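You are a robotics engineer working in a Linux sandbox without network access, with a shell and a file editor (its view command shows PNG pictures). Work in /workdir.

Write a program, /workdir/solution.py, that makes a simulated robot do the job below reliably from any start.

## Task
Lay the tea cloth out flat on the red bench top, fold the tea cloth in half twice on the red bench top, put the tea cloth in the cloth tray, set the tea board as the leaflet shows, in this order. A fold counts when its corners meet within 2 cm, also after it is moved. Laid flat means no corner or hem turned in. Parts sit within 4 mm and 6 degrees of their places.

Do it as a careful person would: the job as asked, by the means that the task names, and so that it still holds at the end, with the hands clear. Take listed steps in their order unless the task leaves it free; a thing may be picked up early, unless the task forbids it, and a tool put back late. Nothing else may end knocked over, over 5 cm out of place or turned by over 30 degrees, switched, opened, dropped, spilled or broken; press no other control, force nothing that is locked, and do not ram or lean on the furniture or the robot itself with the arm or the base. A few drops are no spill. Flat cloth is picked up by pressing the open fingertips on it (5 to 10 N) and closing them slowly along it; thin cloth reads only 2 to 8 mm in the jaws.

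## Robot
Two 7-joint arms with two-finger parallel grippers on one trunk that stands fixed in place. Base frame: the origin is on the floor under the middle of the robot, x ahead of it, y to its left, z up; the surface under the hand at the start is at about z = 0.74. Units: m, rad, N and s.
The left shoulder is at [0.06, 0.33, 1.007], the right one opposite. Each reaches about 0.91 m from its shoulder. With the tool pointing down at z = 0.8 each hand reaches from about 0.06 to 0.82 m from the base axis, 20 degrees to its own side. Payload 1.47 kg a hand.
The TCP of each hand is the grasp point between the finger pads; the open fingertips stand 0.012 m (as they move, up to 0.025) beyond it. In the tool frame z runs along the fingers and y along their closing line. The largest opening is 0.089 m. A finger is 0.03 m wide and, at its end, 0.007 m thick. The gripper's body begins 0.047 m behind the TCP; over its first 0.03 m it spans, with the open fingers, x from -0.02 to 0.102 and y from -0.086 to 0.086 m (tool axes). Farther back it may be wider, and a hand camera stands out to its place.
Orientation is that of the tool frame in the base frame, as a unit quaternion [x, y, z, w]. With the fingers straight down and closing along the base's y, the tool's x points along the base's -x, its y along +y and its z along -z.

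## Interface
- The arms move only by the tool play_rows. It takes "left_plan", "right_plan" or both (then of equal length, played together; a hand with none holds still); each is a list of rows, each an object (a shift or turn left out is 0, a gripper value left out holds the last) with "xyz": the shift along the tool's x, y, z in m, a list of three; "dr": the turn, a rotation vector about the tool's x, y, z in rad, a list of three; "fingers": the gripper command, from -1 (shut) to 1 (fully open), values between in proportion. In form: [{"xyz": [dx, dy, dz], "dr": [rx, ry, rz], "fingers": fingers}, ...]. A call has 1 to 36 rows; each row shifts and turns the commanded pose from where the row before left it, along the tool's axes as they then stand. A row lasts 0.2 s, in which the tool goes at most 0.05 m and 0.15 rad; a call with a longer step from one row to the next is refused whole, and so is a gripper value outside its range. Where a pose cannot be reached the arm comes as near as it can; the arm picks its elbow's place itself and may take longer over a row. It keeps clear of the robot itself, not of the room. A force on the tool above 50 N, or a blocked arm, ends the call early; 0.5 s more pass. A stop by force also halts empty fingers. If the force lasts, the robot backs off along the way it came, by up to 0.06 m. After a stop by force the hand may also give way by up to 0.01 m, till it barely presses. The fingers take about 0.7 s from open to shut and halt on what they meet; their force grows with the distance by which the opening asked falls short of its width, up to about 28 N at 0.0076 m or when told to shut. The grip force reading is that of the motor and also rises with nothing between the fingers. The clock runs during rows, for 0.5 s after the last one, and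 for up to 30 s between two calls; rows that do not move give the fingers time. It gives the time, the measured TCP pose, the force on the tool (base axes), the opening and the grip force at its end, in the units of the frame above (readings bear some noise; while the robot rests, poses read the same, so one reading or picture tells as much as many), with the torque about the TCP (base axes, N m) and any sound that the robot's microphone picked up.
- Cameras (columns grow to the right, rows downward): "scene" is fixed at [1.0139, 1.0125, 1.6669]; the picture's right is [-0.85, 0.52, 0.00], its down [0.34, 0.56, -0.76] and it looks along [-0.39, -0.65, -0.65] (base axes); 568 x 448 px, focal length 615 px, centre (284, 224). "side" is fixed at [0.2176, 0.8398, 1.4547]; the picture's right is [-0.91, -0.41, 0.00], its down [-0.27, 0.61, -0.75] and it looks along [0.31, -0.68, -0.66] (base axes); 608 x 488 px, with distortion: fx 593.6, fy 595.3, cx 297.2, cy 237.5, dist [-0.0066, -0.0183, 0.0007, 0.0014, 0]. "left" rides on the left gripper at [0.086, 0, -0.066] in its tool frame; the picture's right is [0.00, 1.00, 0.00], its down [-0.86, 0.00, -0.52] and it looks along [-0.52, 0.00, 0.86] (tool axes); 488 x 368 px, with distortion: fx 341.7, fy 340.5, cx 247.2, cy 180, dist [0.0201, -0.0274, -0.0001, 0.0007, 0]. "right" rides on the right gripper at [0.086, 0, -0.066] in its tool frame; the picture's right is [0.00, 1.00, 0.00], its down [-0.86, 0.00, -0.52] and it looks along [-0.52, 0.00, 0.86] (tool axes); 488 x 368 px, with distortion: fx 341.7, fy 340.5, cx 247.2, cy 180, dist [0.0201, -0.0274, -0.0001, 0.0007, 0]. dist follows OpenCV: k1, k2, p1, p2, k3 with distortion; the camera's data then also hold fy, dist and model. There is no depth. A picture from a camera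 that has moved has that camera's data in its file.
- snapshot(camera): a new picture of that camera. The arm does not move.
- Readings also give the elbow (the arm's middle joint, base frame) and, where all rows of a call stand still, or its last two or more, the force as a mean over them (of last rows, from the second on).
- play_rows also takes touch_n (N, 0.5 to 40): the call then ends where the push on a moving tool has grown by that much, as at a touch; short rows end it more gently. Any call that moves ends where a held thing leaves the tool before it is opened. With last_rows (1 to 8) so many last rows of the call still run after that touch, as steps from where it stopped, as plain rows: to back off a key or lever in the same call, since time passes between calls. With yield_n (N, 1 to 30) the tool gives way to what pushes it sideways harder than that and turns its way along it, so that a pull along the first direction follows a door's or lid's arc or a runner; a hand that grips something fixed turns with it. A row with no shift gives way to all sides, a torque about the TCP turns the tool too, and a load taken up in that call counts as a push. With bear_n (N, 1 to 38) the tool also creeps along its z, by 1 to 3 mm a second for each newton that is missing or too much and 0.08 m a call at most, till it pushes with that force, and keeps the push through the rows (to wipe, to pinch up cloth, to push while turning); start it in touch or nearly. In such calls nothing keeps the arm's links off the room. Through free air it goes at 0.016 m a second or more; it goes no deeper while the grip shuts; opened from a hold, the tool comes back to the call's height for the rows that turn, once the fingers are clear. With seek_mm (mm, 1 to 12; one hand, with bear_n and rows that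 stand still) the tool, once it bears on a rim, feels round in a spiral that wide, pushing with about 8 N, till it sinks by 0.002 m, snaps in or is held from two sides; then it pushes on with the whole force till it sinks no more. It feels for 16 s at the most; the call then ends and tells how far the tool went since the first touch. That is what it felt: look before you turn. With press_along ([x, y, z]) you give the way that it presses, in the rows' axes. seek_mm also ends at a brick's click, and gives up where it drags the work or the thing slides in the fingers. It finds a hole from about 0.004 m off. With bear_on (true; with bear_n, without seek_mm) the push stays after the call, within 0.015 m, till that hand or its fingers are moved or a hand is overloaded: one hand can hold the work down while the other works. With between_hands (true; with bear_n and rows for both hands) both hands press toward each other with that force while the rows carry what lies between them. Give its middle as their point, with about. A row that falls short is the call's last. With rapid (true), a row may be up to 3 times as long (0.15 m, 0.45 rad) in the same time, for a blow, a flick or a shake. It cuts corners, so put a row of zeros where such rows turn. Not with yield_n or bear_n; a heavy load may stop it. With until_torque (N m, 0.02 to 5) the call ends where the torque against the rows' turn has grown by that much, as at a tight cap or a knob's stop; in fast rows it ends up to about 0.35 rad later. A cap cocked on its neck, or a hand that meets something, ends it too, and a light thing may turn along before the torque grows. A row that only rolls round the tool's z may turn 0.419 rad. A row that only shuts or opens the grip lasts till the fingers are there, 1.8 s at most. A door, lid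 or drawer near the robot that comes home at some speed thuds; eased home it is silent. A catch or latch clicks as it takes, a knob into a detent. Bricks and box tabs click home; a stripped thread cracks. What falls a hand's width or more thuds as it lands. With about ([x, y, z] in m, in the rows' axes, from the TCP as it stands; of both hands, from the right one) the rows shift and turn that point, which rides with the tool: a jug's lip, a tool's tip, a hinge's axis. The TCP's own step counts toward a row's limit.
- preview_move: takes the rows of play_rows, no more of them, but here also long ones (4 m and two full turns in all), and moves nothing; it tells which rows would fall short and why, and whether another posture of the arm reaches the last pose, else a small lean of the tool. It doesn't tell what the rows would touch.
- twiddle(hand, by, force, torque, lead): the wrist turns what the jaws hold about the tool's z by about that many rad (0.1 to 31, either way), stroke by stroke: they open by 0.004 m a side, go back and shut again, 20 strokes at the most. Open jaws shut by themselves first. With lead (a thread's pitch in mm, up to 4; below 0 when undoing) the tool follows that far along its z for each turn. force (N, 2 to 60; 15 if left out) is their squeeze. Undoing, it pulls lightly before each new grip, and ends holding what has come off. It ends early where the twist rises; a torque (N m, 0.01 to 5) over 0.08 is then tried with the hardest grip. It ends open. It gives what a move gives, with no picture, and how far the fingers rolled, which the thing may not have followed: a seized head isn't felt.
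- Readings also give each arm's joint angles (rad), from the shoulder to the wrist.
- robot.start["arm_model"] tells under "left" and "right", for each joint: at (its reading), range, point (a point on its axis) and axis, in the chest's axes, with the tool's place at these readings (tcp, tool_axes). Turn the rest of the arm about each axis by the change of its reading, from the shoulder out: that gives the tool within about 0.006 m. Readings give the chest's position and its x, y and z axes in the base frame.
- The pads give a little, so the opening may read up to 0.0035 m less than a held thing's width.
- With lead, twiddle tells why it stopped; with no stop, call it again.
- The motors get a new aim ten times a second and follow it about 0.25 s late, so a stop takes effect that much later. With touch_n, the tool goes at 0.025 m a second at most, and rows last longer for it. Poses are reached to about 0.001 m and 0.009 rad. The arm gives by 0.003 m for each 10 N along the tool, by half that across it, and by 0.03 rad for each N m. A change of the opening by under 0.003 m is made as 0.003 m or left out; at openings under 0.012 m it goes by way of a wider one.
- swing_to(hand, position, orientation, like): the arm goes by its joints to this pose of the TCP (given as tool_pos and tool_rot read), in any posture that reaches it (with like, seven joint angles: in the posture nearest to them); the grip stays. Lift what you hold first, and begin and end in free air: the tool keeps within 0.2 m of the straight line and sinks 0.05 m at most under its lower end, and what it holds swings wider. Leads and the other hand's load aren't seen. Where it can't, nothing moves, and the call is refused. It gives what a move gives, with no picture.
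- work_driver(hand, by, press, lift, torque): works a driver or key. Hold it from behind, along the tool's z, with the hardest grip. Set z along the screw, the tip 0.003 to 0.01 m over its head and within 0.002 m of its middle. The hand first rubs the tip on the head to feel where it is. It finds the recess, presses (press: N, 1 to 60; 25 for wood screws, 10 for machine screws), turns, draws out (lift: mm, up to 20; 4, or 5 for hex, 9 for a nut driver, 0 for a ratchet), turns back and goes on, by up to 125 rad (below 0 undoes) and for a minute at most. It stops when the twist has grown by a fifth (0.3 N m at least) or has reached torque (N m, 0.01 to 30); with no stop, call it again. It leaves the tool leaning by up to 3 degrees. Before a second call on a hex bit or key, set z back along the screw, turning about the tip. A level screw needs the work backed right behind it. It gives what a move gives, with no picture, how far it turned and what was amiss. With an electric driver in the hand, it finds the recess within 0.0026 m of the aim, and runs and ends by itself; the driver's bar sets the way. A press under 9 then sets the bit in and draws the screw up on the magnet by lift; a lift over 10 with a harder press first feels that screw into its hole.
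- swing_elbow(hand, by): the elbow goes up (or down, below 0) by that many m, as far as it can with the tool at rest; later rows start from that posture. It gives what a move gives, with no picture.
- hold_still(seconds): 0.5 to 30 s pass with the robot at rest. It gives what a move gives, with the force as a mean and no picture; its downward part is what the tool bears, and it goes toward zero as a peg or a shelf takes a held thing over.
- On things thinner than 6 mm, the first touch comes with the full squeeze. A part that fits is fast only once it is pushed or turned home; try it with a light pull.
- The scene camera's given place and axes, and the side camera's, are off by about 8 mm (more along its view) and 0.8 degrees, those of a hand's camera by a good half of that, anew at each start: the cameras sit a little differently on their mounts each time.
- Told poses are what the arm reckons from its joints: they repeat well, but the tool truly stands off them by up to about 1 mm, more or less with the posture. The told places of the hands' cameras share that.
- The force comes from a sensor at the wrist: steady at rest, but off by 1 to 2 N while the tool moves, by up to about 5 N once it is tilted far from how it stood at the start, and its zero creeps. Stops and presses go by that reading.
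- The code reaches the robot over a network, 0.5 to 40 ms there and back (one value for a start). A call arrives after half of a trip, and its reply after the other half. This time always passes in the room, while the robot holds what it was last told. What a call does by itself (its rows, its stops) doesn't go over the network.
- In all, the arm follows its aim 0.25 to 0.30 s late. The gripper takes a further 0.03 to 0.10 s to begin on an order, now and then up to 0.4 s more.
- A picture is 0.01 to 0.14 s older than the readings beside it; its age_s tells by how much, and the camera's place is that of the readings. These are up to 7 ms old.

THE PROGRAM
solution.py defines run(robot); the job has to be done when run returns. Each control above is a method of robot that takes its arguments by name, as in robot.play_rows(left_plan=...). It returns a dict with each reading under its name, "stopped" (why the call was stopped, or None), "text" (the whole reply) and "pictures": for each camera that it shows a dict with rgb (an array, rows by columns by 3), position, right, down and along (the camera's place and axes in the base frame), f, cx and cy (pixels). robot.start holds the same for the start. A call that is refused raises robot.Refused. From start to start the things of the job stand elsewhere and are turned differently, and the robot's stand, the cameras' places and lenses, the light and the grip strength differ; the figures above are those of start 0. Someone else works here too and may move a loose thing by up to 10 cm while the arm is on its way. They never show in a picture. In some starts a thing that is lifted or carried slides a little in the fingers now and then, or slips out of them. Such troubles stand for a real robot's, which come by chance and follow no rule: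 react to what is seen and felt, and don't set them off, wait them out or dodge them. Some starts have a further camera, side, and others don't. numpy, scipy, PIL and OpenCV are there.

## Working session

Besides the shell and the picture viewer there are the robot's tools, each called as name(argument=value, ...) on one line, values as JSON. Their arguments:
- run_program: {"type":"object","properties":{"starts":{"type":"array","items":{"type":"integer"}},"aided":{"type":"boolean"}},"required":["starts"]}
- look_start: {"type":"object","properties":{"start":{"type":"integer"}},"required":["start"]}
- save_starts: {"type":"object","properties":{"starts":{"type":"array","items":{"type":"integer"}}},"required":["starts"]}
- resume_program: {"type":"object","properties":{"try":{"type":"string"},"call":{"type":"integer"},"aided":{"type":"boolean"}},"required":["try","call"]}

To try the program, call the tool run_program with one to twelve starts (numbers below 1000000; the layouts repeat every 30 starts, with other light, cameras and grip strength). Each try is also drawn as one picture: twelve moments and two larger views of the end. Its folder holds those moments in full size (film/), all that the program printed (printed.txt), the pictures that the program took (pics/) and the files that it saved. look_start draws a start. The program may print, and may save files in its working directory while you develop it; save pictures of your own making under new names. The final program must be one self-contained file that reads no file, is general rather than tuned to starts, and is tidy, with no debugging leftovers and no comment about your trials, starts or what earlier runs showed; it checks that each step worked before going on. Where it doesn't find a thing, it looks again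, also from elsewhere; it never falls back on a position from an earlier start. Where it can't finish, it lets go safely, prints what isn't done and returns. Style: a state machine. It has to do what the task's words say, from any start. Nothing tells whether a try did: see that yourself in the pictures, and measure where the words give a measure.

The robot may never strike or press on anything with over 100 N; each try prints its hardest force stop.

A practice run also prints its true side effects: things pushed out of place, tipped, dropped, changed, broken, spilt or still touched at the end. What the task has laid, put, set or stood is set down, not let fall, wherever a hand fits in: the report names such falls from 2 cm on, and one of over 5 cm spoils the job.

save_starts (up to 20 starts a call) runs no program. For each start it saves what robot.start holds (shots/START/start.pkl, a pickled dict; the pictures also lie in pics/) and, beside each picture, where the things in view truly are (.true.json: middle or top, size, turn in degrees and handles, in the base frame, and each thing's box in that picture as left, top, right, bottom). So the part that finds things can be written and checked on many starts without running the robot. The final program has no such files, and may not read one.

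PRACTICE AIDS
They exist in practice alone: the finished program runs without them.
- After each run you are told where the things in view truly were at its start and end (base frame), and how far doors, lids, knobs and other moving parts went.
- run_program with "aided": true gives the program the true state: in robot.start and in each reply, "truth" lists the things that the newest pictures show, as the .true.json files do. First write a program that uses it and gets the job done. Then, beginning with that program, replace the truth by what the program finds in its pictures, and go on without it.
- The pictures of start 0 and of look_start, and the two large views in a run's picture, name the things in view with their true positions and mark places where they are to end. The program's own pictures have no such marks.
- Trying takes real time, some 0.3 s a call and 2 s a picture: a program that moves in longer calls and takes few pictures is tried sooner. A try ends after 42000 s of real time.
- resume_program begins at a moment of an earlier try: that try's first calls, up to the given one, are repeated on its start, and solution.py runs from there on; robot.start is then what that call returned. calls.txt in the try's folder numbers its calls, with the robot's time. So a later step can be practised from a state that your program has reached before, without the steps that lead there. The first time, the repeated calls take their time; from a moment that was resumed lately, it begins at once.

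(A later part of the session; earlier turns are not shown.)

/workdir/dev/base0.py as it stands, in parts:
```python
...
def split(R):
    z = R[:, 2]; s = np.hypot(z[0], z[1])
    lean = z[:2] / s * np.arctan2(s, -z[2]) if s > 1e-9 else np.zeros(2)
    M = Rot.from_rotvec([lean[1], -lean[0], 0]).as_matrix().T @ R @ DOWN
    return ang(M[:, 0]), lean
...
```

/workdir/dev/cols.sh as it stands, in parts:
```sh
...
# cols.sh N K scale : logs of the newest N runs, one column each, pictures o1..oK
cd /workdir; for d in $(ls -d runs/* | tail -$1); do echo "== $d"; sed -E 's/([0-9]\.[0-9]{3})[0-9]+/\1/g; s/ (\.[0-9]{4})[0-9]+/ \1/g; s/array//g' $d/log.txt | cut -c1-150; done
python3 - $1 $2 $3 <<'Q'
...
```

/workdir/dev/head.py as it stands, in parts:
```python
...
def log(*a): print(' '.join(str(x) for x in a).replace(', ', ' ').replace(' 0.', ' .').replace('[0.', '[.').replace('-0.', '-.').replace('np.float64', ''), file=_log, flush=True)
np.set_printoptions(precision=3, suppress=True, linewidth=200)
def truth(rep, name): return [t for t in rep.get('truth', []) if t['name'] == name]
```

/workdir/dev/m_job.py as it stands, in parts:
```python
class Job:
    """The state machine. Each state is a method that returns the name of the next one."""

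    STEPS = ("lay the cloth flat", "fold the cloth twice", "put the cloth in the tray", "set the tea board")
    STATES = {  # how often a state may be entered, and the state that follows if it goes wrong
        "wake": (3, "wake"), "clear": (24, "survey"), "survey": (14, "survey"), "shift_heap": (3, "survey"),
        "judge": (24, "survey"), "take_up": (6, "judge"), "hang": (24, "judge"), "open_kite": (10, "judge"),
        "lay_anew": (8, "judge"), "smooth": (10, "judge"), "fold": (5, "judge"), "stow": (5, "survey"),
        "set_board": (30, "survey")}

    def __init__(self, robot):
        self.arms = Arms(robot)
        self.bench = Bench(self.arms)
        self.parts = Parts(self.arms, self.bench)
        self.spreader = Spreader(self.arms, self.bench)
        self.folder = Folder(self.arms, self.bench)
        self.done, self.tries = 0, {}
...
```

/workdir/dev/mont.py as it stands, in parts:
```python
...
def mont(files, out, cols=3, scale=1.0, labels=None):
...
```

run_program(starts=[180,181,182,183,185,191,195,198,199,206,207,209], aided=true)

```text
start 180: the program ran to its end; ended at 684 s after 389 calls; force stops 0; side effects: none; picture: runs/075_start180/film.png
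truly, at the start (base frame, m): tea cloth middle [0.613, 0.03, 0.757], its own corners [[0.593, 0.125, 0.745], [0.565, 0.027, 0.741], [0.568, -0.066, 0.741], [0.719, 0.053, 0.741]], 29% lying open; red bench top top [0.725, 0.03, 0.74], turned -90.0 degrees; tray top [0.667, 0.33, 0.745], turned -78.0 degrees; tea board middle [0.428, 0.399, 0.751], turned -85.0 degrees; brewing pot middle [0.789, -0.32, 0.771], turned -50.0 degrees; leaf caddy middle [0.468, -0.125, 0.772], turned -96.0 degrees; tasting cup middle [0.495, -0.243, 0.759], turned -28.0 degrees; tasting cup middle [0.338, -0.113, 0.759], turned 161.0 degrees; tasting cup middle [0.583, -0.18, 0.759], turned -25.0 degrees; tasting cup middle [0.595, -0.495, 0.759], turned -45.0 degrees; tea strainer middle [0.736, -0.121, 0.762], turned 23.0 degrees; pot lid middle [0.415, -0.363, 0.755], turned -73.0 degrees; cloth tray middle [0.667, 0.33, 0.749], turned -78.0 degrees
truly, at the end (base frame, m): tea cloth middle [0.655, 0.331, 0.751], its own corners [[0.59, 0.402, 0.748], [0.582, 0.396, 0.75], [0.579, 0.385, 0.753], [0.569, 0.384, 0.747]], 26% lying open; red bench top top [0.725, 0.03, 0.74], turned -90.0 degrees; tray top [0.667, 0.33, 0.745], turned -78.0 degrees; tea board middle [0.428, 0.399, 0.751], turned -85.0 degrees; brewing pot middle [0.789, -0.32, 0.771], turned -50.0 degrees; leaf caddy middle [0.559, 0.519, 0.772], turned -27.0 degrees; tasting cup middle [0.621, -0.36, 0.759], turned -40.0 degrees; tasting cup middle [0.52, -0.379, 0.759], turned 128.0 degrees; tasting cup middle [0.598, -0.26, 0.759], turned -31.0 degrees; tasting cup middle [0.595, -0.495, 0.759], turned -45.0 degrees; tea strainer middle [0.699, -0.259, 0.762], turned 2.0 degrees; pot lid middle [0.415, -0.363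, 0.755], turned -73.0 degrees
clear: the grip on the cup is not right

start 181: the program ran to its end; ended at 961 s after 551 calls; force stops 0; side effects: none; picture: runs/075_start181/film.png
truly, at the start (base frame, m): tea cloth middle [0.559, 0.227, 0.76], its own corners [[0.513, 0.313, 0.742], [0.502, 0.216, 0.742], [0.499, 0.16, 0.741], [0.644, 0.213, 0.741]], 24% lying open; red bench top top [0.675, 0.28, 0.74], turned -90.0 degrees; tray top [0.628, 0.624, 0.745], turned -96.0 degrees; tea board middle [0.4, 0.598, 0.751], turned -91.0 degrees; brewing pot middle [0.352, 0.044, 0.771], turned -131.0 degrees; leaf caddy middle [0.545, 0.119, 0.772], turned 142.0 degrees; tasting cup middle [0.385, 0.386, 0.759], turned 25.0 degrees; tasting cup middle [0.429, -0.111, 0.759], turned -3.0 degrees; tasting cup middle [0.518, -0.26, 0.759], turned 180.0 degrees; tasting cup middle [0.628, -0.046, 0.759], turned -149.0 degrees; tea strainer middle [0.575, 0.03, 0.762], turned 90.0 degrees; pot lid middle [0.382, 0.156, 0.755], turned -10.0 degrees; cloth tray middle [0.628, 0.624, 0.749], turned -96.0 degrees
truly, at the end (base frame, m): tea cloth middle [0.615, 0.627, 0.755], its own corners [[0.562, 0.703, 0.754], [0.567, 0.702, 0.748], [0.568, 0.704, 0.746], [0.566, 0.697, 0.757]], 21% lying open; red bench top top [0.675, 0.28, 0.74], turned -90.0 degrees; tray top [0.628, 0.624, 0.745], turned -96.0 degrees; tea board middle [0.4, 0.598, 0.751], turned -91.0 degrees; brewing pot middle [0.48, 0.379, 0.771], turned -103.0 degrees; leaf caddy middle [0.539, 0.259, 0.772], turned 158.0 degrees; tasting cup middle [0.385, 0.386, 0.759], turned 25.0 degrees; tasting cup middle [0.581, 0.419, 0.759], turned 58.0 degrees; tasting cup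 middle [0.58, -0.26, 0.759], turned 178.0 degrees; tasting cup middle [0.641, 0.339, 0.759], turned -96.0 degrees; tea strainer middle [0.74, -0.18, 0.762], turned 67.0 degrees; pot lid middle [0.38, 0.26, 0.755], turned 7.0 degrees; cloth tray middle [0.628, 0.624, 0.749], turned -96.0 degrees

start 182: the program ran to its end; ended at 783 s after 451 calls; force stops 0; side effects: none; picture: runs/075_start182/film.png
truly, at the start (base frame, m): tea cloth middle [0.424, 0.334, 0.759], its own corners [[0.407, 0.413, 0.743], [0.387, 0.328, 0.741], [0.393, 0.232, 0.741], [0.518, 0.34, 0.741]], 22% lying open; red bench top top [0.575, 0.28, 0.74], turned -90.0 degrees; tray top [0.554, 0.641, 0.745], turned -116.0 degrees; tea board middle [0.299, 0.61, 0.751], turned -94.0 degrees; brewing pot middle [0.317, 0.136, 0.771], turned -165.0 degrees; leaf caddy middle [0.346, -0.098, 0.772], turned -159.0 degrees; tasting cup middle [0.232, 0.026, 0.759], turned -165.0 degrees; tasting cup middle [0.417, 0.095, 0.759], turned 100.0 degrees; tasting cup middle [0.251, -0.13, 0.759], turned 33.0 degrees; tasting cup middle [0.302, 0.021, 0.759], turned -10.0 degrees; tea strainer middle [0.578, -0.057, 0.762], turned 58.0 degrees; pot lid middle [0.278, 0.4, 0.755], turned -163.0 degrees; cloth tray middle [0.554, 0.641, 0.749], turned -116.0 degrees
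truly, at the end (base frame, m): tea cloth middle [0.546, 0.646, 0.752], its own corners [[0.522, 0.741, 0.746], [0.519, 0.735, 0.753], [0.523, 0.742, 0.753], [0.524, 0.739, 0.748]], 25% lying open; red bench top top [0.575, 0.28, 0.74], turned -90.0 degrees; tray top [0.554, 0.641, 0.745], turned -116.0 degrees; tea board middle [0.299, 0.61, 0.751], turned -94.0 degrees; brewing pot middle [0.242, 0.325, 0.771], turned -153.0 degrees; leaf caddy middle [0.301, -0.26, 0.772], turned -171.0 degrees; tasting cup middle [0.232, 0.026, 0.759], turned -165.0 degrees; tasting cup middle [0.56, 0.26, 0.759], turned 126.0 degrees; tasting cup middle [0.251, -0.13, 0.759], turned 33.0 degrees; tasting cup middle [0.302, 0.265, 0.759], turned 34.0 degrees; tea strainer middle [0.64, 0.259, 0.762], turned 88.0 degrees; pot lid middle [0.278, 0.4, 0.755], turned -163.0 degrees; cloth tray middle [0.554, 0.641, 0.749], turned -116.0 degrees

start 183: the program ran to its end; ended at 1625 s after 857 calls; force stops 0; side effects: none; picture: runs/075_start183/film.png
truly, at the start (base frame, m): tea cloth middle [0.581, 0.277, 0.766], its own corners [[0.568, 0.375, 0.744], [0.535, 0.293, 0.751], [0.517, 0.187, 0.741], [0.652, 0.271, 0.741]], 21% lying open; red bench top top [0.675, 0.28, 0.74], turned -90.0 degrees; tray top [0.723, 0.614, 0.745], turned -78.0 degrees; tea board middle [0.407, 0.604, 0.751], turned -90.0 degrees; brewing pot middle [0.487, 0.114, 0.771], turned -87.0 degrees; leaf caddy middle [0.696, -0.099, 0.772], turned -10.0 degrees; tasting cup middle [0.35, -0.161, 0.759], turned -19.0 degrees; tasting cup middle [0.388, -0.045, 0.759], turned 15.0 degrees; tasting cup middle [0.557, -0.007, 0.759], turned 154.0 degrees; tasting cup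 middle [0.513, -0.114, 0.759], turned -148.0 degrees; tea strainer middle [0.603, -0.194, 0.762], turned 83.0 degrees; pot lid middle [0.392, 0.145, 0.755], turned -109.0 degrees; cloth tray middle [0.723, 0.614, 0.749], turned -78.0 degrees; leaflet middle [0.752, 0.214, 0.873], turned -91.0 degrees
truly, at the end (base frame, m): tea cloth middle [0.422, -0.059, 0.757], its own corners [[0.468, -0.17, 0.748], [0.491, -0.06, 0.757], [0.346, -0.125, 0.773], [0.503, -0.039, 0.743]], 26% lying open; red bench top top [0.675, 0.28, 0.74], turned -90.0 degrees; tray top [0.723, 0.614, 0.745], turned -78.0 degrees; tea board middle [0.407, 0.604, 0.751], turned -90.0 degrees; brewing pot middle [0.289, 0.199, 0.771], turned -55.0 degrees; leaf caddy middle [0.441, 0.241, 0.772], turned 26.0 degrees; tasting cup middle [0.341, 0.319, 0.759], turned 38.0 degrees; tasting cup middle [0.38, 0.4, 0.759], turned 76.0 degrees; tasting cup middle [0.44, 0.34, 0.759], turned -159.0 degrees; tasting cup middle [0.542, 0.44, 0.759], turned -115.0 degrees; tea strainer middle [0.341, 0.223, 0.762], turned 127.0 degrees; pot lid middle [0.392, 0.145, 0.755], turned -109.0 degrees
lay_anew: the left hand fell short
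lay_anew: the left hand fell short
letting go: the left hand fell short
letting go: the left hand fell short
letting go: the left hand fell short
open_kite: a move was stopped: stopped in row 15 (right hand): the arm was blocked; the commanded pose is now the measured one
Not done: lay the cloth flat, fold the cloth twice, put the cloth in the tray, set the tea board

start 185: the program ran to its end; ended at 1112 s after 611 calls; force stops 0; side effects: none; picture: runs/075_start185/film.png
truly, at the start (base frame, m): tea cloth middle [0.573, 0.291, 0.756], its own corners [[0.555, 0.385, 0.747], [0.529, 0.293, 0.741], [0.51, 0.202, 0.741], [0.673, 0.295, 0.741]], 30% lying open; red bench top top [0.675, 0.28, 0.74], turned -90.0 degrees; tray top [0.64, 0.519, 0.745], turned -81.0 degrees; tea board middle [0.405, 0.591, 0.751], turned -94.0 degrees; brewing pot middle [0.52, 0.038, 0.771], turned -34.0 degrees; leaf caddy middle [0.507, -0.207, 0.772], turned -29.0 degrees; tasting cup middle [0.378, 0.143, 0.759], turned 106.0 degrees; tasting cup middle [0.688, 0.05, 0.759], turned -54.0 degrees; tasting cup middle [0.392, -0.092, 0.759], turned -167.0 degrees; tasting cup middle [0.519, -0.049, 0.759], turned -100.0 degrees; tea strainer middle [0.646, -0.054, 0.762], turned -55.0 degrees; pot lid middle [0.642, 0.194, 0.755], turned -4.0 degrees; cloth tray middle [0.64, 0.519, 0.749], turned -81.0 degrees
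truly, at the end (base frame, m): tea cloth middle [0.626, 0.52, 0.754], its own corners [[0.555, 0.583, 0.746], [0.558, 0.584, 0.748], [0.555, 0.581, 0.749], [0.555, 0.566, 0.75]], 22% lying open; red bench top top [0.675, 0.28, 0.74], turned -90.0 degrees; tray top [0.64, 0.519, 0.745], turned -81.0 degrees; tea board middle [0.405, 0.591, 0.751], turned -94.0 degrees; brewing pot middle [0.56, 0.719, 0.771], turned 36.0 degrees; leaf caddy middle [0.58, -0.259, 0.772], turned -36.0 degrees; tasting cup middle [0.34, 0.4, 0.759], turned 150.0 degrees; tasting cup middle [0.438, 0.26, 0.759], turned -29.0 degrees; tasting cup middle [0.679, -0.26, 0.759], turned 171.0 degrees; tasting cup middle [0.739, -0.18, 0.759], turned -139.0 degrees; tea strainer middle [0.34, 0.26, 0.762], turned -36.0 degrees; pot lid middle [0.419, 0.36, 0.755], turned 49.0 degrees; cloth tray middle [0.64, 0.519, 0.749], turned -81.0 degrees
clear: the grip on the cup is not right
fold: the folds are not clean

start 191: the program ran to its end; ended at 1278 s after 667 calls; force stops 0; side effects: none; picture: runs/075_start191/film.png
truly, at the start (base frame, m): tea cloth middle [0.628, 0.248, 0.76], its own corners [[0.579, 0.334, 0.744], [0.582, 0.239, 0.741], [0.6, 0.152, 0.741], [0.715, 0.278, 0.741]], 23% lying open; red bench top top [0.725, 0.23, 0.74], turned -90.0 degrees; tray top [0.764, 0.461, 0.745], turned -114.0 degrees; tea board middle [0.44, 0.548, 0.751], turned -83.0 degrees; brewing pot middle [0.592, -0.186, 0.771], turned -39.0 degrees; leaf caddy middle [0.444, -0.032, 0.772], turned 96.0 degrees; tasting cup middle [0.446, 0.089, 0.759], turned -67.0 degrees; tasting cup middle [0.57, -0.016, 0.759], turned 34.0 degrees; tasting cup middle [0.714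, -0.028, 0.759], turned -129.0 degrees; tasting cup middle [0.719, 0.202, 0.759], turned -97.0 degrees; tea strainer middle [0.394, -0.115, 0.762], turned -55.0 degrees; pot lid middle [0.445, 0.21, 0.755], turned 55.0 degrees
truly, at the end (base frame, m): tea cloth middle [0.513, -0.036, 0.744], its own corners [[0.615, 0.103, 0.741], [0.632, -0.149, 0.741], [0.369, -0.176, 0.741], [0.377, 0.095, 0.742]], 90% lying open; red bench top top [0.725, 0.23, 0.74], turned -90.0 degrees; tray top [0.764, 0.461, 0.745], turned -114.0 degrees; tea board middle [0.44, 0.548, 0.751], turned -83.0 degrees; brewing pot middle [0.594, -0.32, 0.771], turned -52.0 degrees; leaf caddy middle [0.42, 0.36, 0.772], turned 144.0 degrees; tasting cup middle [0.379, 0.28, 0.759], turned -44.0 degrees; tasting cup middle [0.52, 0.381, 0.759], turned 144.0 degrees; tasting cup middle [0.521, 0.22, 0.759], turned -114.0 degrees; tasting cup middle [0.719, 0.202, 0.759], turned -97.0 degrees; tea strainer middle [0.479, 0.3, 0.762], turned -5.0 degrees; pot lid middle [0.445, 0.21, 0.755], turned 55.0 degrees
lay_anew: the left hand fell short
letting go: the left hand fell short
letting go: the left hand fell short
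letting go: the left hand fell short
judge: the left hand fell short
letting go: the left hand fell short
letting go: the left hand fell short
letting go: the left hand fell short
Not done: lay the cloth flat, fold the cloth twice, put the cloth in the tray, set the tea board

start 195: the program ran to its end; ended at 856 s after 452 calls; force stops 0; side effects: none; picture: runs/075_start195/film.png
truly, at the start (base frame, m): tea cloth middle [0.482, 0.211, 0.76], its own corners [[0.463, 0.308, 0.743], [0.443, 0.218, 0.741], [0.44, 0.113, 0.741], [0.557, 0.185, 0.741]], 19% lying open; red bench top top [0.575, 0.23, 0.74], turned -90.0 degrees; tray top [0.516, 0.551, 0.745], turned -94.0 degrees; tea board middle [0.288, 0.514, 0.751], turned -85.0 degrees; brewing pot middle [0.24, 0.064, 0.771], turned -74.0 degrees; leaf caddy middle [0.359, -0.163, 0.772], turned 44.0 degrees; tasting cup middle [0.189, 0.148, 0.759], turned -170.0 degrees; tasting cup middle [0.319, 0.001, 0.759], turned -114.0 degrees; tasting cup middle [0.448, -0.217, 0.759], turned -163.0 degrees; tasting cup middle [0.52, 0.097, 0.759], turned 98.0 degrees; tea strainer middle [0.223, -0.05, 0.762], turned 58.0 degrees; pot lid middle [0.441, -0.048, 0.755], turned 89.0 degrees; cloth tray middle [0.516, 0.551, 0.749], turned -94.0 degrees; leaflet middle [0.716, 0.172, 0.873], turned -85.0 degrees
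truly, at the end (base frame, m): tea cloth middle [0.51, 0.553, 0.752], its own corners [[0.45, 0.627, 0.748], [0.45, 0.636, 0.749], [0.448, 0.628, 0.751], [0.45, 0.622, 0.746]], 25% lying open; red bench top top [0.575, 0.23, 0.74], turned -90.0 degrees; tray top [0.516, 0.551, 0.745], turned -94.0 degrees; tea board middle [0.288, 0.514, 0.751], turned -85.0 degrees; brewing pot middle [0.501, 0.34, 0.771], turned 6.0 degrees; leaf caddy middle [0.239, -0.319, 0.772], turned 28.0 degrees; tasting cup middle [0.241, 0.3, 0.759], turned -173.0 degrees; tasting cup middle [0.339, -0.34, 0.759], turned -169.0 degrees; tasting cup middle [0.24, -0.242, 0.759], turned 179.0 degrees; tasting cup middle [0.32, 0.72, 0.759], turned -157.0 degrees; tea strainer middle [0.34, 0.3, 0.762], turned 119.0 degrees; pot lid middle [0.52, -0.24, 0.755], turned 66.0 degrees; cloth tray middle [0.516, 0.551, 0.749], turned -94.0 degrees

start 198: the program ran to its end; ended at 1687 s after 884 calls; force stops 0; side effects: none; picture: runs/075_start198/film.png
truly, at the start (base frame, m): tea cloth middle [0.653, -0.095, 0.758], its own corners [[0.606, -0.007, 0.745], [0.605, -0.104, 0.741], [0.617, -0.183, 0.741], [0.734, -0.077, 0.741]], 24% lying open; red bench top top [0.775, -0.12, 0.74], turned -90.0 degrees; tray top [0.72, 0.224, 0.745], turned -90.0 degrees; tea board middle [0.502, 0.312, 0.751], turned -92.0 degrees; brewing pot middle [0.762, -0.308, 0.771], turned -55.0 degrees; leaf caddy middle [0.434, -0.11, 0.772], turned -61.0 degrees; tasting cup middle [0.676, -0.392, 0.759], turned -34.0 degrees; tasting cup middle [0.453, -0.191, 0.759], turned -135.0 degrees; tasting cup middle [0.584, -0.52, 0.759], turned -33.0 degrees; tasting cup middle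 [0.528, -0.336, 0.759], turned 133.0 degrees; tea strainer middle [0.451, -0.302, 0.762], turned -5.0 degrees; pot lid middle [0.66, -0.287, 0.755], turned 129.0 degrees
truly, at the end (base frame, m): tea cloth middle [0.539, 0.022, 0.76], its own corners [[0.594, -0.046, 0.746], [0.612, 0.015, 0.751], [0.411, 0.049, 0.749], [0.599, 0.067, 0.755]], 20% lying open; red bench top top [0.775, -0.12, 0.74], turned -90.0 degrees; tray top [0.72, 0.224, 0.745], turned -90.0 degrees; tea board middle [0.502, 0.312, 0.751], turned -92.0 degrees; brewing pot middle [0.762, -0.308, 0.771], turned -55.0 degrees; leaf caddy middle [0.439, 0.52, 0.772], turned 16.0 degrees; tasting cup middle [0.676, -0.392, 0.759], turned -34.0 degrees; tasting cup middle [0.659, 0.44, 0.759], turned -71.0 degrees; tasting cup middle [0.584, -0.52, 0.759], turned -33.0 degrees; tasting cup middle [0.522, -0.421, 0.759], turned 125.0 degrees; tea strainer middle [0.443, -0.461, 0.762], turned -28.0 degrees; pot lid middle [0.642, -0.32, 0.755], turned 126.0 degrees
fold: the left hand fell short
letting go: the left hand fell short
letting go: the left hand fell short
letting go: the left hand fell short
open_kite: the left hand fell short
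letting go: the right hand fell short
letting go: the right hand fell short
letting go: the right hand fell short
open_kite: the right hand fell short
Not done: lay the cloth flat, fold the cloth twice, put the cloth in the tray, set the tea board

start 199: the program ran to its end; ended at 2287 s after 1313 calls; force stops 0; side effects: pressed on wall work s with the arm or base; picture: runs/075_start199/film.png
truly, at the start (base frame, m): tea cloth middle [0.513, 0.277, 0.772], its own corners [[0.499, 0.378, 0.741], [0.469, 0.29, 0.751], [0.454, 0.177, 0.789], [0.584, 0.296, 0.742]], 21% lying open; red bench top top [0.725, 0.33, 0.74], turned -90.0 degrees; tray top [0.743, 0.666, 0.745], turned -115.0 degrees; tea board middle [0.434, 0.589, 0.751], turned -85.0 degrees; brewing pot middle [0.489, 0.17, 0.771], turned 23.0 degrees; leaf caddy middle [0.42, 0.052, 0.772], turned -146.0 degrees; tasting cup middle [0.587, 0.095, 0.759], turned -42.0 degrees; tasting cup middle [0.496, -0.021, 0.759], turned -179.0 degrees; tasting cup middle [0.714, 0.193, 0.759], turned 167.0 degrees; tasting cup middle [0.615, -0.06, 0.759], turned -145.0 degrees; tea strainer middle [0.463, -0.167, 0.762], turned 120.0 degrees; pot lid middle [0.422, 0.328, 0.755], turned 110.0 degrees
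truly, at the end (base frame, m): tea cloth middle [0.514, -0.096, 0.744], its own corners [[0.379, 0.044, 0.742], [0.649, 0.017, 0.741], [0.634, -0.261, 0.744], [0.372, -0.211, 0.746]], 88% lying open; red bench top top [0.725, 0.33, 0.74], turned -90.0 degrees; tray top [0.743, 0.666, 0.745], turned -115.0 degrees; tea board middle [0.434, 0.589, 0.751], turned -85.0 degrees; brewing pot middle [0.489, 0.17, 0.771], turned 23.0 degrees; leaf caddy middle [0.38, 0.18, 0.772], turned -133.0 degrees; tasting cup middle [0.62, 0.18, 0.759], turned -32.0 degrees; tasting cup middle [0.619, 0.359, 0.759], turned -137.0 degrees; tasting cup middle [0.714, 0.193, 0.759], turned 167.0 degrees; tasting cup middle [0.679, 0.281, 0.759], turned -113.0 degrees; tea strainer middle [0.38, 0.259, 0.762], turned 160.0 degrees; pot lid middle [0.422, 0.328, 0.755], turned 110.0 degrees
open_kite: a move was stopped: stopped in row 3 (left hand): the held thing left the tool; the commanded pose is now the measured one
fold: the short side was not taken whole
smooth: the left hand fell short
letting go: the left hand fell short
letting go: the left hand fell short
letting go: the left hand fell short
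lay_anew: the left hand fell short
open_kite: a move was stopped: stopped in row 3 (right hand): the arm was blocked (forearm on something outside); the commanded pose is now the measured one
letting go: a move was stopped: stopped in row 2 (right hand): the arm was blocked (forearm on something outside); the commanded pose is now the measured one
letting go: a move was stopped: stopped in row 4 (right hand): the arm was blocked; the commanded pose is now the measured one
Not done: lay the cloth flat, fold the cloth twice, put the cloth in the tray, set the tea board

start 206: the program ran to its end; ended at 1934 s after 1016 calls; force stops 0; side effects: none; picture: runs/075_start206/film.png
truly, at the start (base frame, m): tea cloth middle [0.506, 0.021, 0.76], its own corners [[0.474, 0.107, 0.746], [0.467, 0.01, 0.741], [0.492, -0.084, 0.741], [0.573, 0.053, 0.741]], 19% lying open; red bench top top [0.675, -0.02, 0.74], turned -90.0 degrees; tray top [0.704, 0.314, 0.745], turned -92.0 degrees; tea board middle [0.396, 0.25, 0.751], turned -81.0 degrees; brewing pot middle [0.436, -0.248, 0.771], turned 36.0 degrees; leaf caddy middle [0.429, -0.158, 0.772], turned 171.0 degrees; tasting cup middle [0.565, -0.183, 0.759], turned 76.0 degrees; tasting cup middle [0.345, -0.409, 0.759], turned 12.0 degrees; tasting cup middle [0.568, -0.253, 0.759], turned 91.0 degrees; tasting cup middle [0.327, -0.133, 0.759], turned 22.0 degrees; tea strainer middle [0.648, -0.229, 0.762], turned 40.0 degrees; pot lid middle [0.525, -0.391, 0.755], turned -57.0 degrees
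truly, at the end (base frame, m): tea cloth middle [0.461, -0.232, 0.756], its own corners [[0.369, -0.199, 0.77], [0.501, -0.141, 0.741], [0.514, -0.191, 0.742], [0.554, -0.24, 0.741]], 22% lying open; red bench top top [0.675, -0.02, 0.74], turned -90.0 degrees; tray top [0.704, 0.314, 0.745], turned -92.0 degrees; tea board middle [0.396, 0.25, 0.751], turned -81.0 degrees; brewing pot middle [0.425, -0.503, 0.771], turned -25.0 degrees; leaf caddy middle [0.499, 0.44, 0.772], turned -122.0 degrees; tasting cup middle [0.664, -0.462, 0.759], turned 49.0 degrees; tasting cup middle [0.345, -0.463, 0.759], turned 5.0 degrees; tasting cup middle [0.502, -0.462, 0.759], turned 18.0 degrees; tasting cup middle [0.339, 0.439, 0.759], turned 103.0 degrees; tea strainer middle [0.685, -0.361, 0.762], turned -5.0 degrees; pot lid middle [0.584, -0.401, 0.755], turned -58.0 degrees
lay_anew: the left hand fell short
lay_anew: the left hand fell short
fold: the folds are not clean
Not done: lay the cloth flat, fold the cloth twice, put the cloth in the tray, set the tea board

start 207: the program ran to its end; ended at 1369 s after 658 calls; force stops 0; side effects: none; picture: runs/075_start207/film.png
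truly, at the start (base frame, m): tea cloth middle [0.516, 0.282, 0.759], its own corners [[0.504, 0.376, 0.744], [0.46, 0.3, 0.744], [0.454, 0.199, 0.741], [0.634, 0.306, 0.741]], 28% lying open; red bench top top [0.625, 0.28, 0.74], turned -90.0 degrees; tray top [0.606, 0.6, 0.745], turned -94.0 degrees; tea board middle [0.342, 0.6, 0.751], turned -86.0 degrees; brewing pot middle [0.572, -0.035, 0.771], turned -6.0 degrees; leaf caddy middle [0.459, 0.013, 0.772], turned -119.0 degrees; tasting cup middle [0.296, -0.093, 0.759], turned 174.0 degrees; tasting cup middle [0.317, 0.234, 0.759], turned 19.0 degrees; tasting cup middle [0.366, 0.041, 0.759], turned -64.0 degrees; tasting cup middle [0.283, 0.109, 0.759], turned -162.0 degrees; tea strainer middle [0.472, -0.129, 0.762], turned 133.0 degrees; pot lid middle [0.327, 0.311, 0.755], turned -24.0 degrees; cloth tray middle [0.606, 0.6, 0.749], turned -94.0 degrees; leaflet middle [0.774, 0.197, 0.873], turned -98.0 degrees
truly, at the end (base frame, m): tea cloth middle [0.428, -0.096, 0.759], its own corners [[0.407, -0.02, 0.742], [0.471, -0.139, 0.741], [0.329, -0.094, 0.744], [0.52, -0.086, 0.751]], 19% lying open; red bench top top [0.625, 0.28, 0.74], turned -90.0 degrees; tray top [0.606, 0.6, 0.745], turned -94.0 degrees; tea board middle [0.342, 0.6, 0.751], turned -86.0 degrees; brewing pot middle [0.402, 0.26, 0.771], turned 18.0 degrees; leaf caddy middle [0.7, -0.14, 0.772], turned -143.0 degrees; tasting cup middle [0.281, -0.281, 0.759], turned 165.0 degrees; tasting cup middle [0.317, 0.234, 0.759], turned 19.0 degrees; tasting cup middle [0.361, 0.802, 0.759], turned 37.0 degrees; tasting cup middle [0.362, 0.4, 0.759], turned -95.0 degrees; tea strainer middle [0.581, 0.38, 0.762], turned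 -139.0 degrees; pot lid middle [0.327, 0.311, 0.755], turned -24.0 degrees; cloth tray middle [0.606, 0.6, 0.749], turned -94.0 degrees
Not done: lay the cloth flat, fold the cloth twice, put the cloth in the tray, set the tea board

start 209: the program ran to its end; ended at 875 s after 434 calls; force stops 0; side effects: none; picture: runs/075_start209/film.png
truly, at the start (base frame, m): tea cloth middle [0.496, -0.135, 0.758], its own corners [[0.48, -0.046, 0.75], [0.439, -0.127, 0.745], [0.437, -0.219, 0.741], [0.611, -0.11, 0.741]], 25% lying open; red bench top top [0.675, -0.12, 0.74], turned -90.0 degrees; tray top [0.731, 0.177, 0.745], turned -99.0 degrees; tea board middle [0.399, 0.239, 0.751], turned -94.0 degrees; brewing pot middle [0.512, -0.354, 0.771], turned 55.0 degrees; leaf caddy middle [0.389, -0.379, 0.772], turned -7.0 degrees; tasting cup middle [0.332, 0.011, 0.759], turned 18.0 degrees; tasting cup middle [0.351, -0.623, 0.759], turned 91.0 degrees; tasting cup middle [0.369, -0.228, 0.759], turned 51.0 degrees; tasting cup middle [0.382, -0.469, 0.759], turned 95.0 degrees; tea strainer middle [0.65, -0.438, 0.762], turned 83.0 degrees; pot lid middle [0.503, -0.507, 0.755], turned -164.0 degrees
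truly, at the end (base frame, m): tea cloth middle [0.476, -0.168, 0.756], its own corners [[0.504, -0.14, 0.748], [0.498, -0.14, 0.756], [0.336, -0.236, 0.741], [0.512, -0.242, 0.767]], 30% lying open; red bench top top [0.675, -0.12, 0.74], turned -90.0 degrees; tray top [0.731, 0.177, 0.745], turned -99.0 degrees; tea board middle [0.399, 0.239, 0.751], turned -94.0 degrees; brewing pot middle [0.577, -0.399, 0.771], turned 49.0 degrees; leaf caddy middle [0.437, -0.578, 0.772], turned -33.0 degrees; tasting cup middle [0.521, 0.161, 0.759], turned 47.0 degrees; tasting cup middle [0.351, -0.623, 0.759], turned 91.0 degrees; tasting cup middle [0.541, 0.301, 0.759], turned 107.0 degrees; tasting cup middle [0.376, -0.498, 0.759], turned 89.0 degrees; tea strainer middle [0.65, -0.438, 0.762], turned 83.0 degrees; pot lid middle [0.503, -0.507, 0.755], turned -164.0 degrees
Not done: lay the cloth flat, fold the cloth twice, put the cloth in the tray, set the tea board
```

```bash
cd /workdir && cat > dev/seq.sh <<'P'
#!/bin/bash
# seq.sh PREFIX : compact state sequence of each run
cd /workdir; python3 - $1 <<'Q'
import sys,glob,re
for d in sorted(glob.glob('runs/%s_*'%sys.argv[1])):
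    out=[];wall=0;last=None
    for l in open(d+'/log.txt'):
        if l.startswith('>'):
            w=l.split(); wall=w[-1]; s=w[1]
            k={'judge':'','clear':'c','hang':'h','take_up':'UP','open_kite':'K','lay_anew':'A','smooth':'S','wake':''}.get(s,s)
            if k: out.append(k+('@'+w[3] if s in('fold','stow','lay_anew','smooth','set_board') else ''))
            last=s
        elif l.startswith('TROUBLE'): out.append('!'+('' if 'let_go' in l else '('+' '.join(l.split()[2:5])+')'))
        elif last=='judge' and ' sides ' in l:
            m=re.search(r'(o\d+) .*area +([\d.]+).*true \(?([\w.]+)',l); out.append('[%s %s]'%(m[1],m[3]))
        elif 'max2d' in l and l.startswith('   '): out.append('<'+l.split()[1]+'>')
        elif l.startswith('zone'): out.append(l.strip()[4:].split('parts')[0])
    print(d[-3:],'wall',wall,' '.join(out).replace('c c','cc').replace('c c','cc').replace('h h','hh').replace('h h','hh'))
Q
P
chmod +x dev/seq.sh; dev/seq.sh 075
```

```text
180 wall 1497  [.525 .   ] near .325 far .82  cc !(grip on the) survey ccccc [o1 0.29] UP hh K [o4 0.78] A@262 [o5 0.92] S@281 [o6 0.98] fold@301 <22> stow@342 <22> <28> survey set_board@389
181 wall 2338  [.48 .  ] near .275 far .795  ccccccc shift_heap survey cc [o2 0.16] <116> UP hhhhh K [o5 0.82] S@369 [o6 0.98] S@389 [o7 0.95] A@409 [o8 0.93] S@428 [o9 0.93] S@448 [o10 0.99] fold@468 <21> stow@509 <21> <7> survey set_board@551
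182 wall 2000  [.485 .   ] near .175 far .75  cccccc shift_heap survey c [o2 0.17] UP hhhh K [o5 0.79] A@309 [o6 0.95] S@328 [o7 0.98] S@348 [o8 1.0] fold@368 <13> stow@409 <13> <8> survey set_board@451
183 wall 4840  [ .46  -.145] near .275 far .645  ccccccc [o1 0.21] UP hhhh K [o4 0.75] A@294 [o5 0.77] A@313 [o6 0.84] S@332 [o7 0.95] S@352 [o8 0.98] A@372 !(left hand fell) [o9 0.5] UP hh K K K [o16 0.48] A@539 !(left hand fell) ! ! ! [o17 0.21] UP hh K K !(move was stopped:) [o22 0.46] A@677 [o23 0.47] UP hh K K K K K
185 wall 2608  [.48 .  ] near .275 far .78  cccccc !(grip on the) survey cccc [o1 0.3] UP hh K [o4 0.8] S@283 [o5 0.93] S@303 [o6 0.99] fold@323 !(folds are not) [o11 0.31] UP hhh K [o14 0.93] S@508 [o15 0.99] fold@528 <25> stow@569 <25> <18> survey set_board@611
191 wall 2499  [ .52 -.05] near .32 far .8049999999999999  ccccccc [o1 0.23] UP hhh K [o4 0.6] A@250 [o5 0.94] S@269 [o6 0.91] S@289 [o7 0.96] A@309 [o8 0.94] S@328 [o9 0.9] S@348 [o10 0.91] A@368 !(left hand fell) ! ! ! !(left hand fell) ! ! ! survey c [o11 0.91] S@410 [o12 0.92] S@430 [o13 0.96] UP hh K [o16 0.94] S@549 [o17 0.92] S@569 [o18 0.93] A@589 [o19 0.88] S@608 [o20 0.96] S@628 [o21 0.92] A@648 [o22 0.9] S@667
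195 wall 1829  [.39 .03] near .17 far .61  ccccccccc [o1 0.19] UP hh K [o4 0.77] A@251 [o5 0.85] S@270 [o6 0.94] S@290 [o7 0.9] A@310 [o8 0.81] S@329 [o9 0.94] S@349 [o10 1.0] fold@369 <13> stow@410 <13> <14> survey set_board@452
198 wall 4389  [ .54  -.055] near .375 far .845  cccccc [o1 0.24] UP hhh K [o4 0.59] A@249 [o5 0.91] S@268 [o6 0.94] S@288 [o7 0.98] fold@308 !(left hand fell) ! ! ! [o8 0.5] A@330 [o9 0.96] S@349 [o10 0.99] S@369 [o11 0.97] A@389 [o12 0.94] S@408 [o13 0.97] S@428 [o14 0.98] A@448 [o15 0.89] S@467 [o16 0.88] S@487 [o17 0.99] UP hh K K !(left hand fell) ! ! ! [o21 0.38] UP hh K !(right hand fell) [o22 0.24] UP hh K K K K K K K
199 wall 5892  [ .525 -.08 ] near .325 far .89  cccccc [o1 0.21] UP hhhh K !(move was stopped:) [o3 0.38] UP hhh K K [o8 0.69] A@401 [o9 0.89] S@420 [o10 0.89] S@440 [o11 0.96] A@460 [o12 0.82] S@479 [o13 0.92] S@499 [o14 0.96] A@519 [o15 0.82] S@538 [o16 0.94] S@558 [o17 0.98] fold@578 !(short side was) [o22 0.3] UP hhhh K [o25 0.92] S@791 [o26 0.94] S@811 !(left hand fell) ! ! ! [o27 0.97] A@837 [o28 0.92] S@856 [o29 0.94] S@876 [o30 0.91] A@896 !(left hand fell) [o31 0.5] UP hh K !(move was stopped:) ! ! [o33 0.4] UP hhhhhhhh K [o36 0.57] A@1294 [o37 0.88] S@1313
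206 wall 5219  [ .48  -.095] near .27 far .715  ccccccccc [o1 0.19] UP hh K K K [o8 0.68] A@299 [o9 0.85] S@318 [o10 0.87] A@338 !(left hand fell) [o11 0.67] A@354 [o12 0.63] UP hh K K K K K K [o25 0.58] A@585 [o26 0.77] A@604 !(left hand fell) [o27 0.22] UP hhhhh K [o30 0.68] A@814 [o31 0.8] S@833 [o32 0.87] A@853 [o33 0.91] S@872 [o34 0.98] fold@892 !(folds are not) [o39 0.31] UP hh K
207 wall 3368  [ .425 -.02 ] near .225 far .65  ccccccc [o1 0.28] UP hh K [o4 0.76] A@220 [o5 0.87] S@239 [o6 0.88] S@259 [o7 0.98] A@279 [o8 0.83] S@298 [o9 0.93] S@318 [o10 0.97] A@338 [o11 0.92] S@357 [o12 0.95] S@377 [o13 0.95] UP hh K K K K K K K K K K
209 wall 2750  [ .475 -.125] near .27 far .795  cccccc [o1 0.25] UP hhh K K K K K K K K K K K
```

```bash
cd /workdir && cat > dev/pics.sh <<'P'
#!/bin/bash
# pics.sh cols scale RUN:first-last ... : montage of o*.png
cd /workdir; python3 - "$@" <<'Q'
import sys,glob,os,numpy as np; sys.path.insert(0,'/workdir/dev'); from mont import mont
cols=int(sys.argv[1]); F=[];L=[]
for a in sys.argv[3:]:
    r,n=a.split(':'); p,s=r.split('.'); d=glob.glob('runs/%s_start%s*'%(p,s))[0]; N=[]
    for x in n.split(','):
        x=[int(y) for y in x.split('-')]; N+=range(x[0],x[-1]+1)
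    for k in N:
        f=d+'/o%02d.png'%k
        if os.path.exists(f): F.append(f); L.append('%s o%d'%(s,k))
mont(F,'view/a.png',cols,float(sys.argv[2]),L)
Q
P
chmod +x dev/pics.sh; dev/pics.sh 6 0.8 075.209:1-12 075.207:14-19 075.206:2-7; grep -v "carry\|relay\|^> clear" runs/075_start209/log.txt | head -40 | cut -c1-170
```

```text
> wake call 0 t .0 wall 0
zone [ .475 -.125] near .27 far .795 parts 8
  cup [ .386 -.469] seen lean .00 twists .0 .0 (array([4.2 .2]) 0 [.74 .778]) t 67.9
  pot [ .515 -.351] seen lean .00 twists .0 .0 (array([3.2 3. ]) 0 [.74 .802]) t 85.9
  caddy [ .393 -.376] seen lean .00 twists .0 .0 (array([4.5 2.7]) 0 [.74 .804]) t 104.5
> judge call 111 t 179.6 wall 165
  o1 sides [155 105 152 205] area .244 cuts [-2 50 25 50] dent 29 true (0.25 array([146  91  92 205]) array([178 173]))
> take_up call 115 t 189.4 wall 172
   ridge | r [ .487 -.131  .762] w0.0032 
> hang call 121 t 206.5 wall 240
votes 4.759255924415442 [.036 .012 .076]
tip [ .036  .012 -.132] err [.007 .003 .006] depths [.103 .129 .138 .139]
   air | l [ .472 -.103  .877] w0.0036 | r [ .476 -.125  1.003] w0.0024 
> hang call 158 t 252.8 wall 519
votes 5.004859818453049 [.    .012 .06 ]
tip [ .     .012 -.26 ] err [-.019 -.005  .003] depths [-.058  .013  .19   .263]
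   air | l [ .475 -.125  1.13 ] w0.0032 | r [ .481 -.121  .878] w0.002 
> hang call 189 t 289.0 wall 691
votes 5.454320642269046 [.012 .048 .056]
tip [ .012  .048 -.353] err [-.002 -.007  .006] depths [-.024  .212  .255  .359]
> open_kite call 210 t 307.3 wall 782
  o2 sides [317 123 329 128] area .388 cuts [50 11  5  5] dent 41 true (0.4 array([143 231 154 235]) array([367 129]))
   held | l [ .526 -.149  .759] w0.0041 
stretch .23173585257328064 .2637406195877241
  o3 sides [128 279 128 288] area .329 cuts [50 12 50 50] dent 52 true (0.38 array([123 170 192 240]) array([345  50]))
> open_kite call 232 t 364.0 wall 1035
  o4 sides [329 156 330 111] area .389 cuts [14 23 11  7] dent 57 true (0.4 array([188 193 211 214]) array([378 137]))
   held | l [ .515 -.128  .759] w0.0068 
stretch .2382770808769051 .28851716795103755
  o5 sides [129 302 126 318] area .316 cuts [50 50 50 50] dent 58 true (0.33 array([144 169 213 249]) array([367  38]))
> open_kite call 254 t 418.3 wall 1234
  o6 sides [203 173 271 213] area .396 cuts [15 -3 50  5] dent 45 true (0.41 array([169 223 239 221]) array([376 185]))
   held | l [ .542 -.091  .76 ] w0.0041 
stretch .2782512732668224 .31925381830827704
  o7 sides [158 317 165 238] area .420 cuts [11  9  5 50] dent 49 true (0.44 array([162 230 198 253]) array([361  73]))
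> open_kite call 276 t 474.2 wall 1417
  o8 sides [250 194 285 192] area .424 cuts [ 7  4 29  7] dent 53 true (0.44 array([199 217 222 209]) array([389 163]))
   held | l [ .556 -.1    .76 ] w0.0036 
stretch .28461110650073723 .32716897525821814
  o9 sides [131 321 168 288] area .405 cuts [23 15 10 50] dent 57 true (0.43 array([202 240 210 242]) array([389  41]))
```

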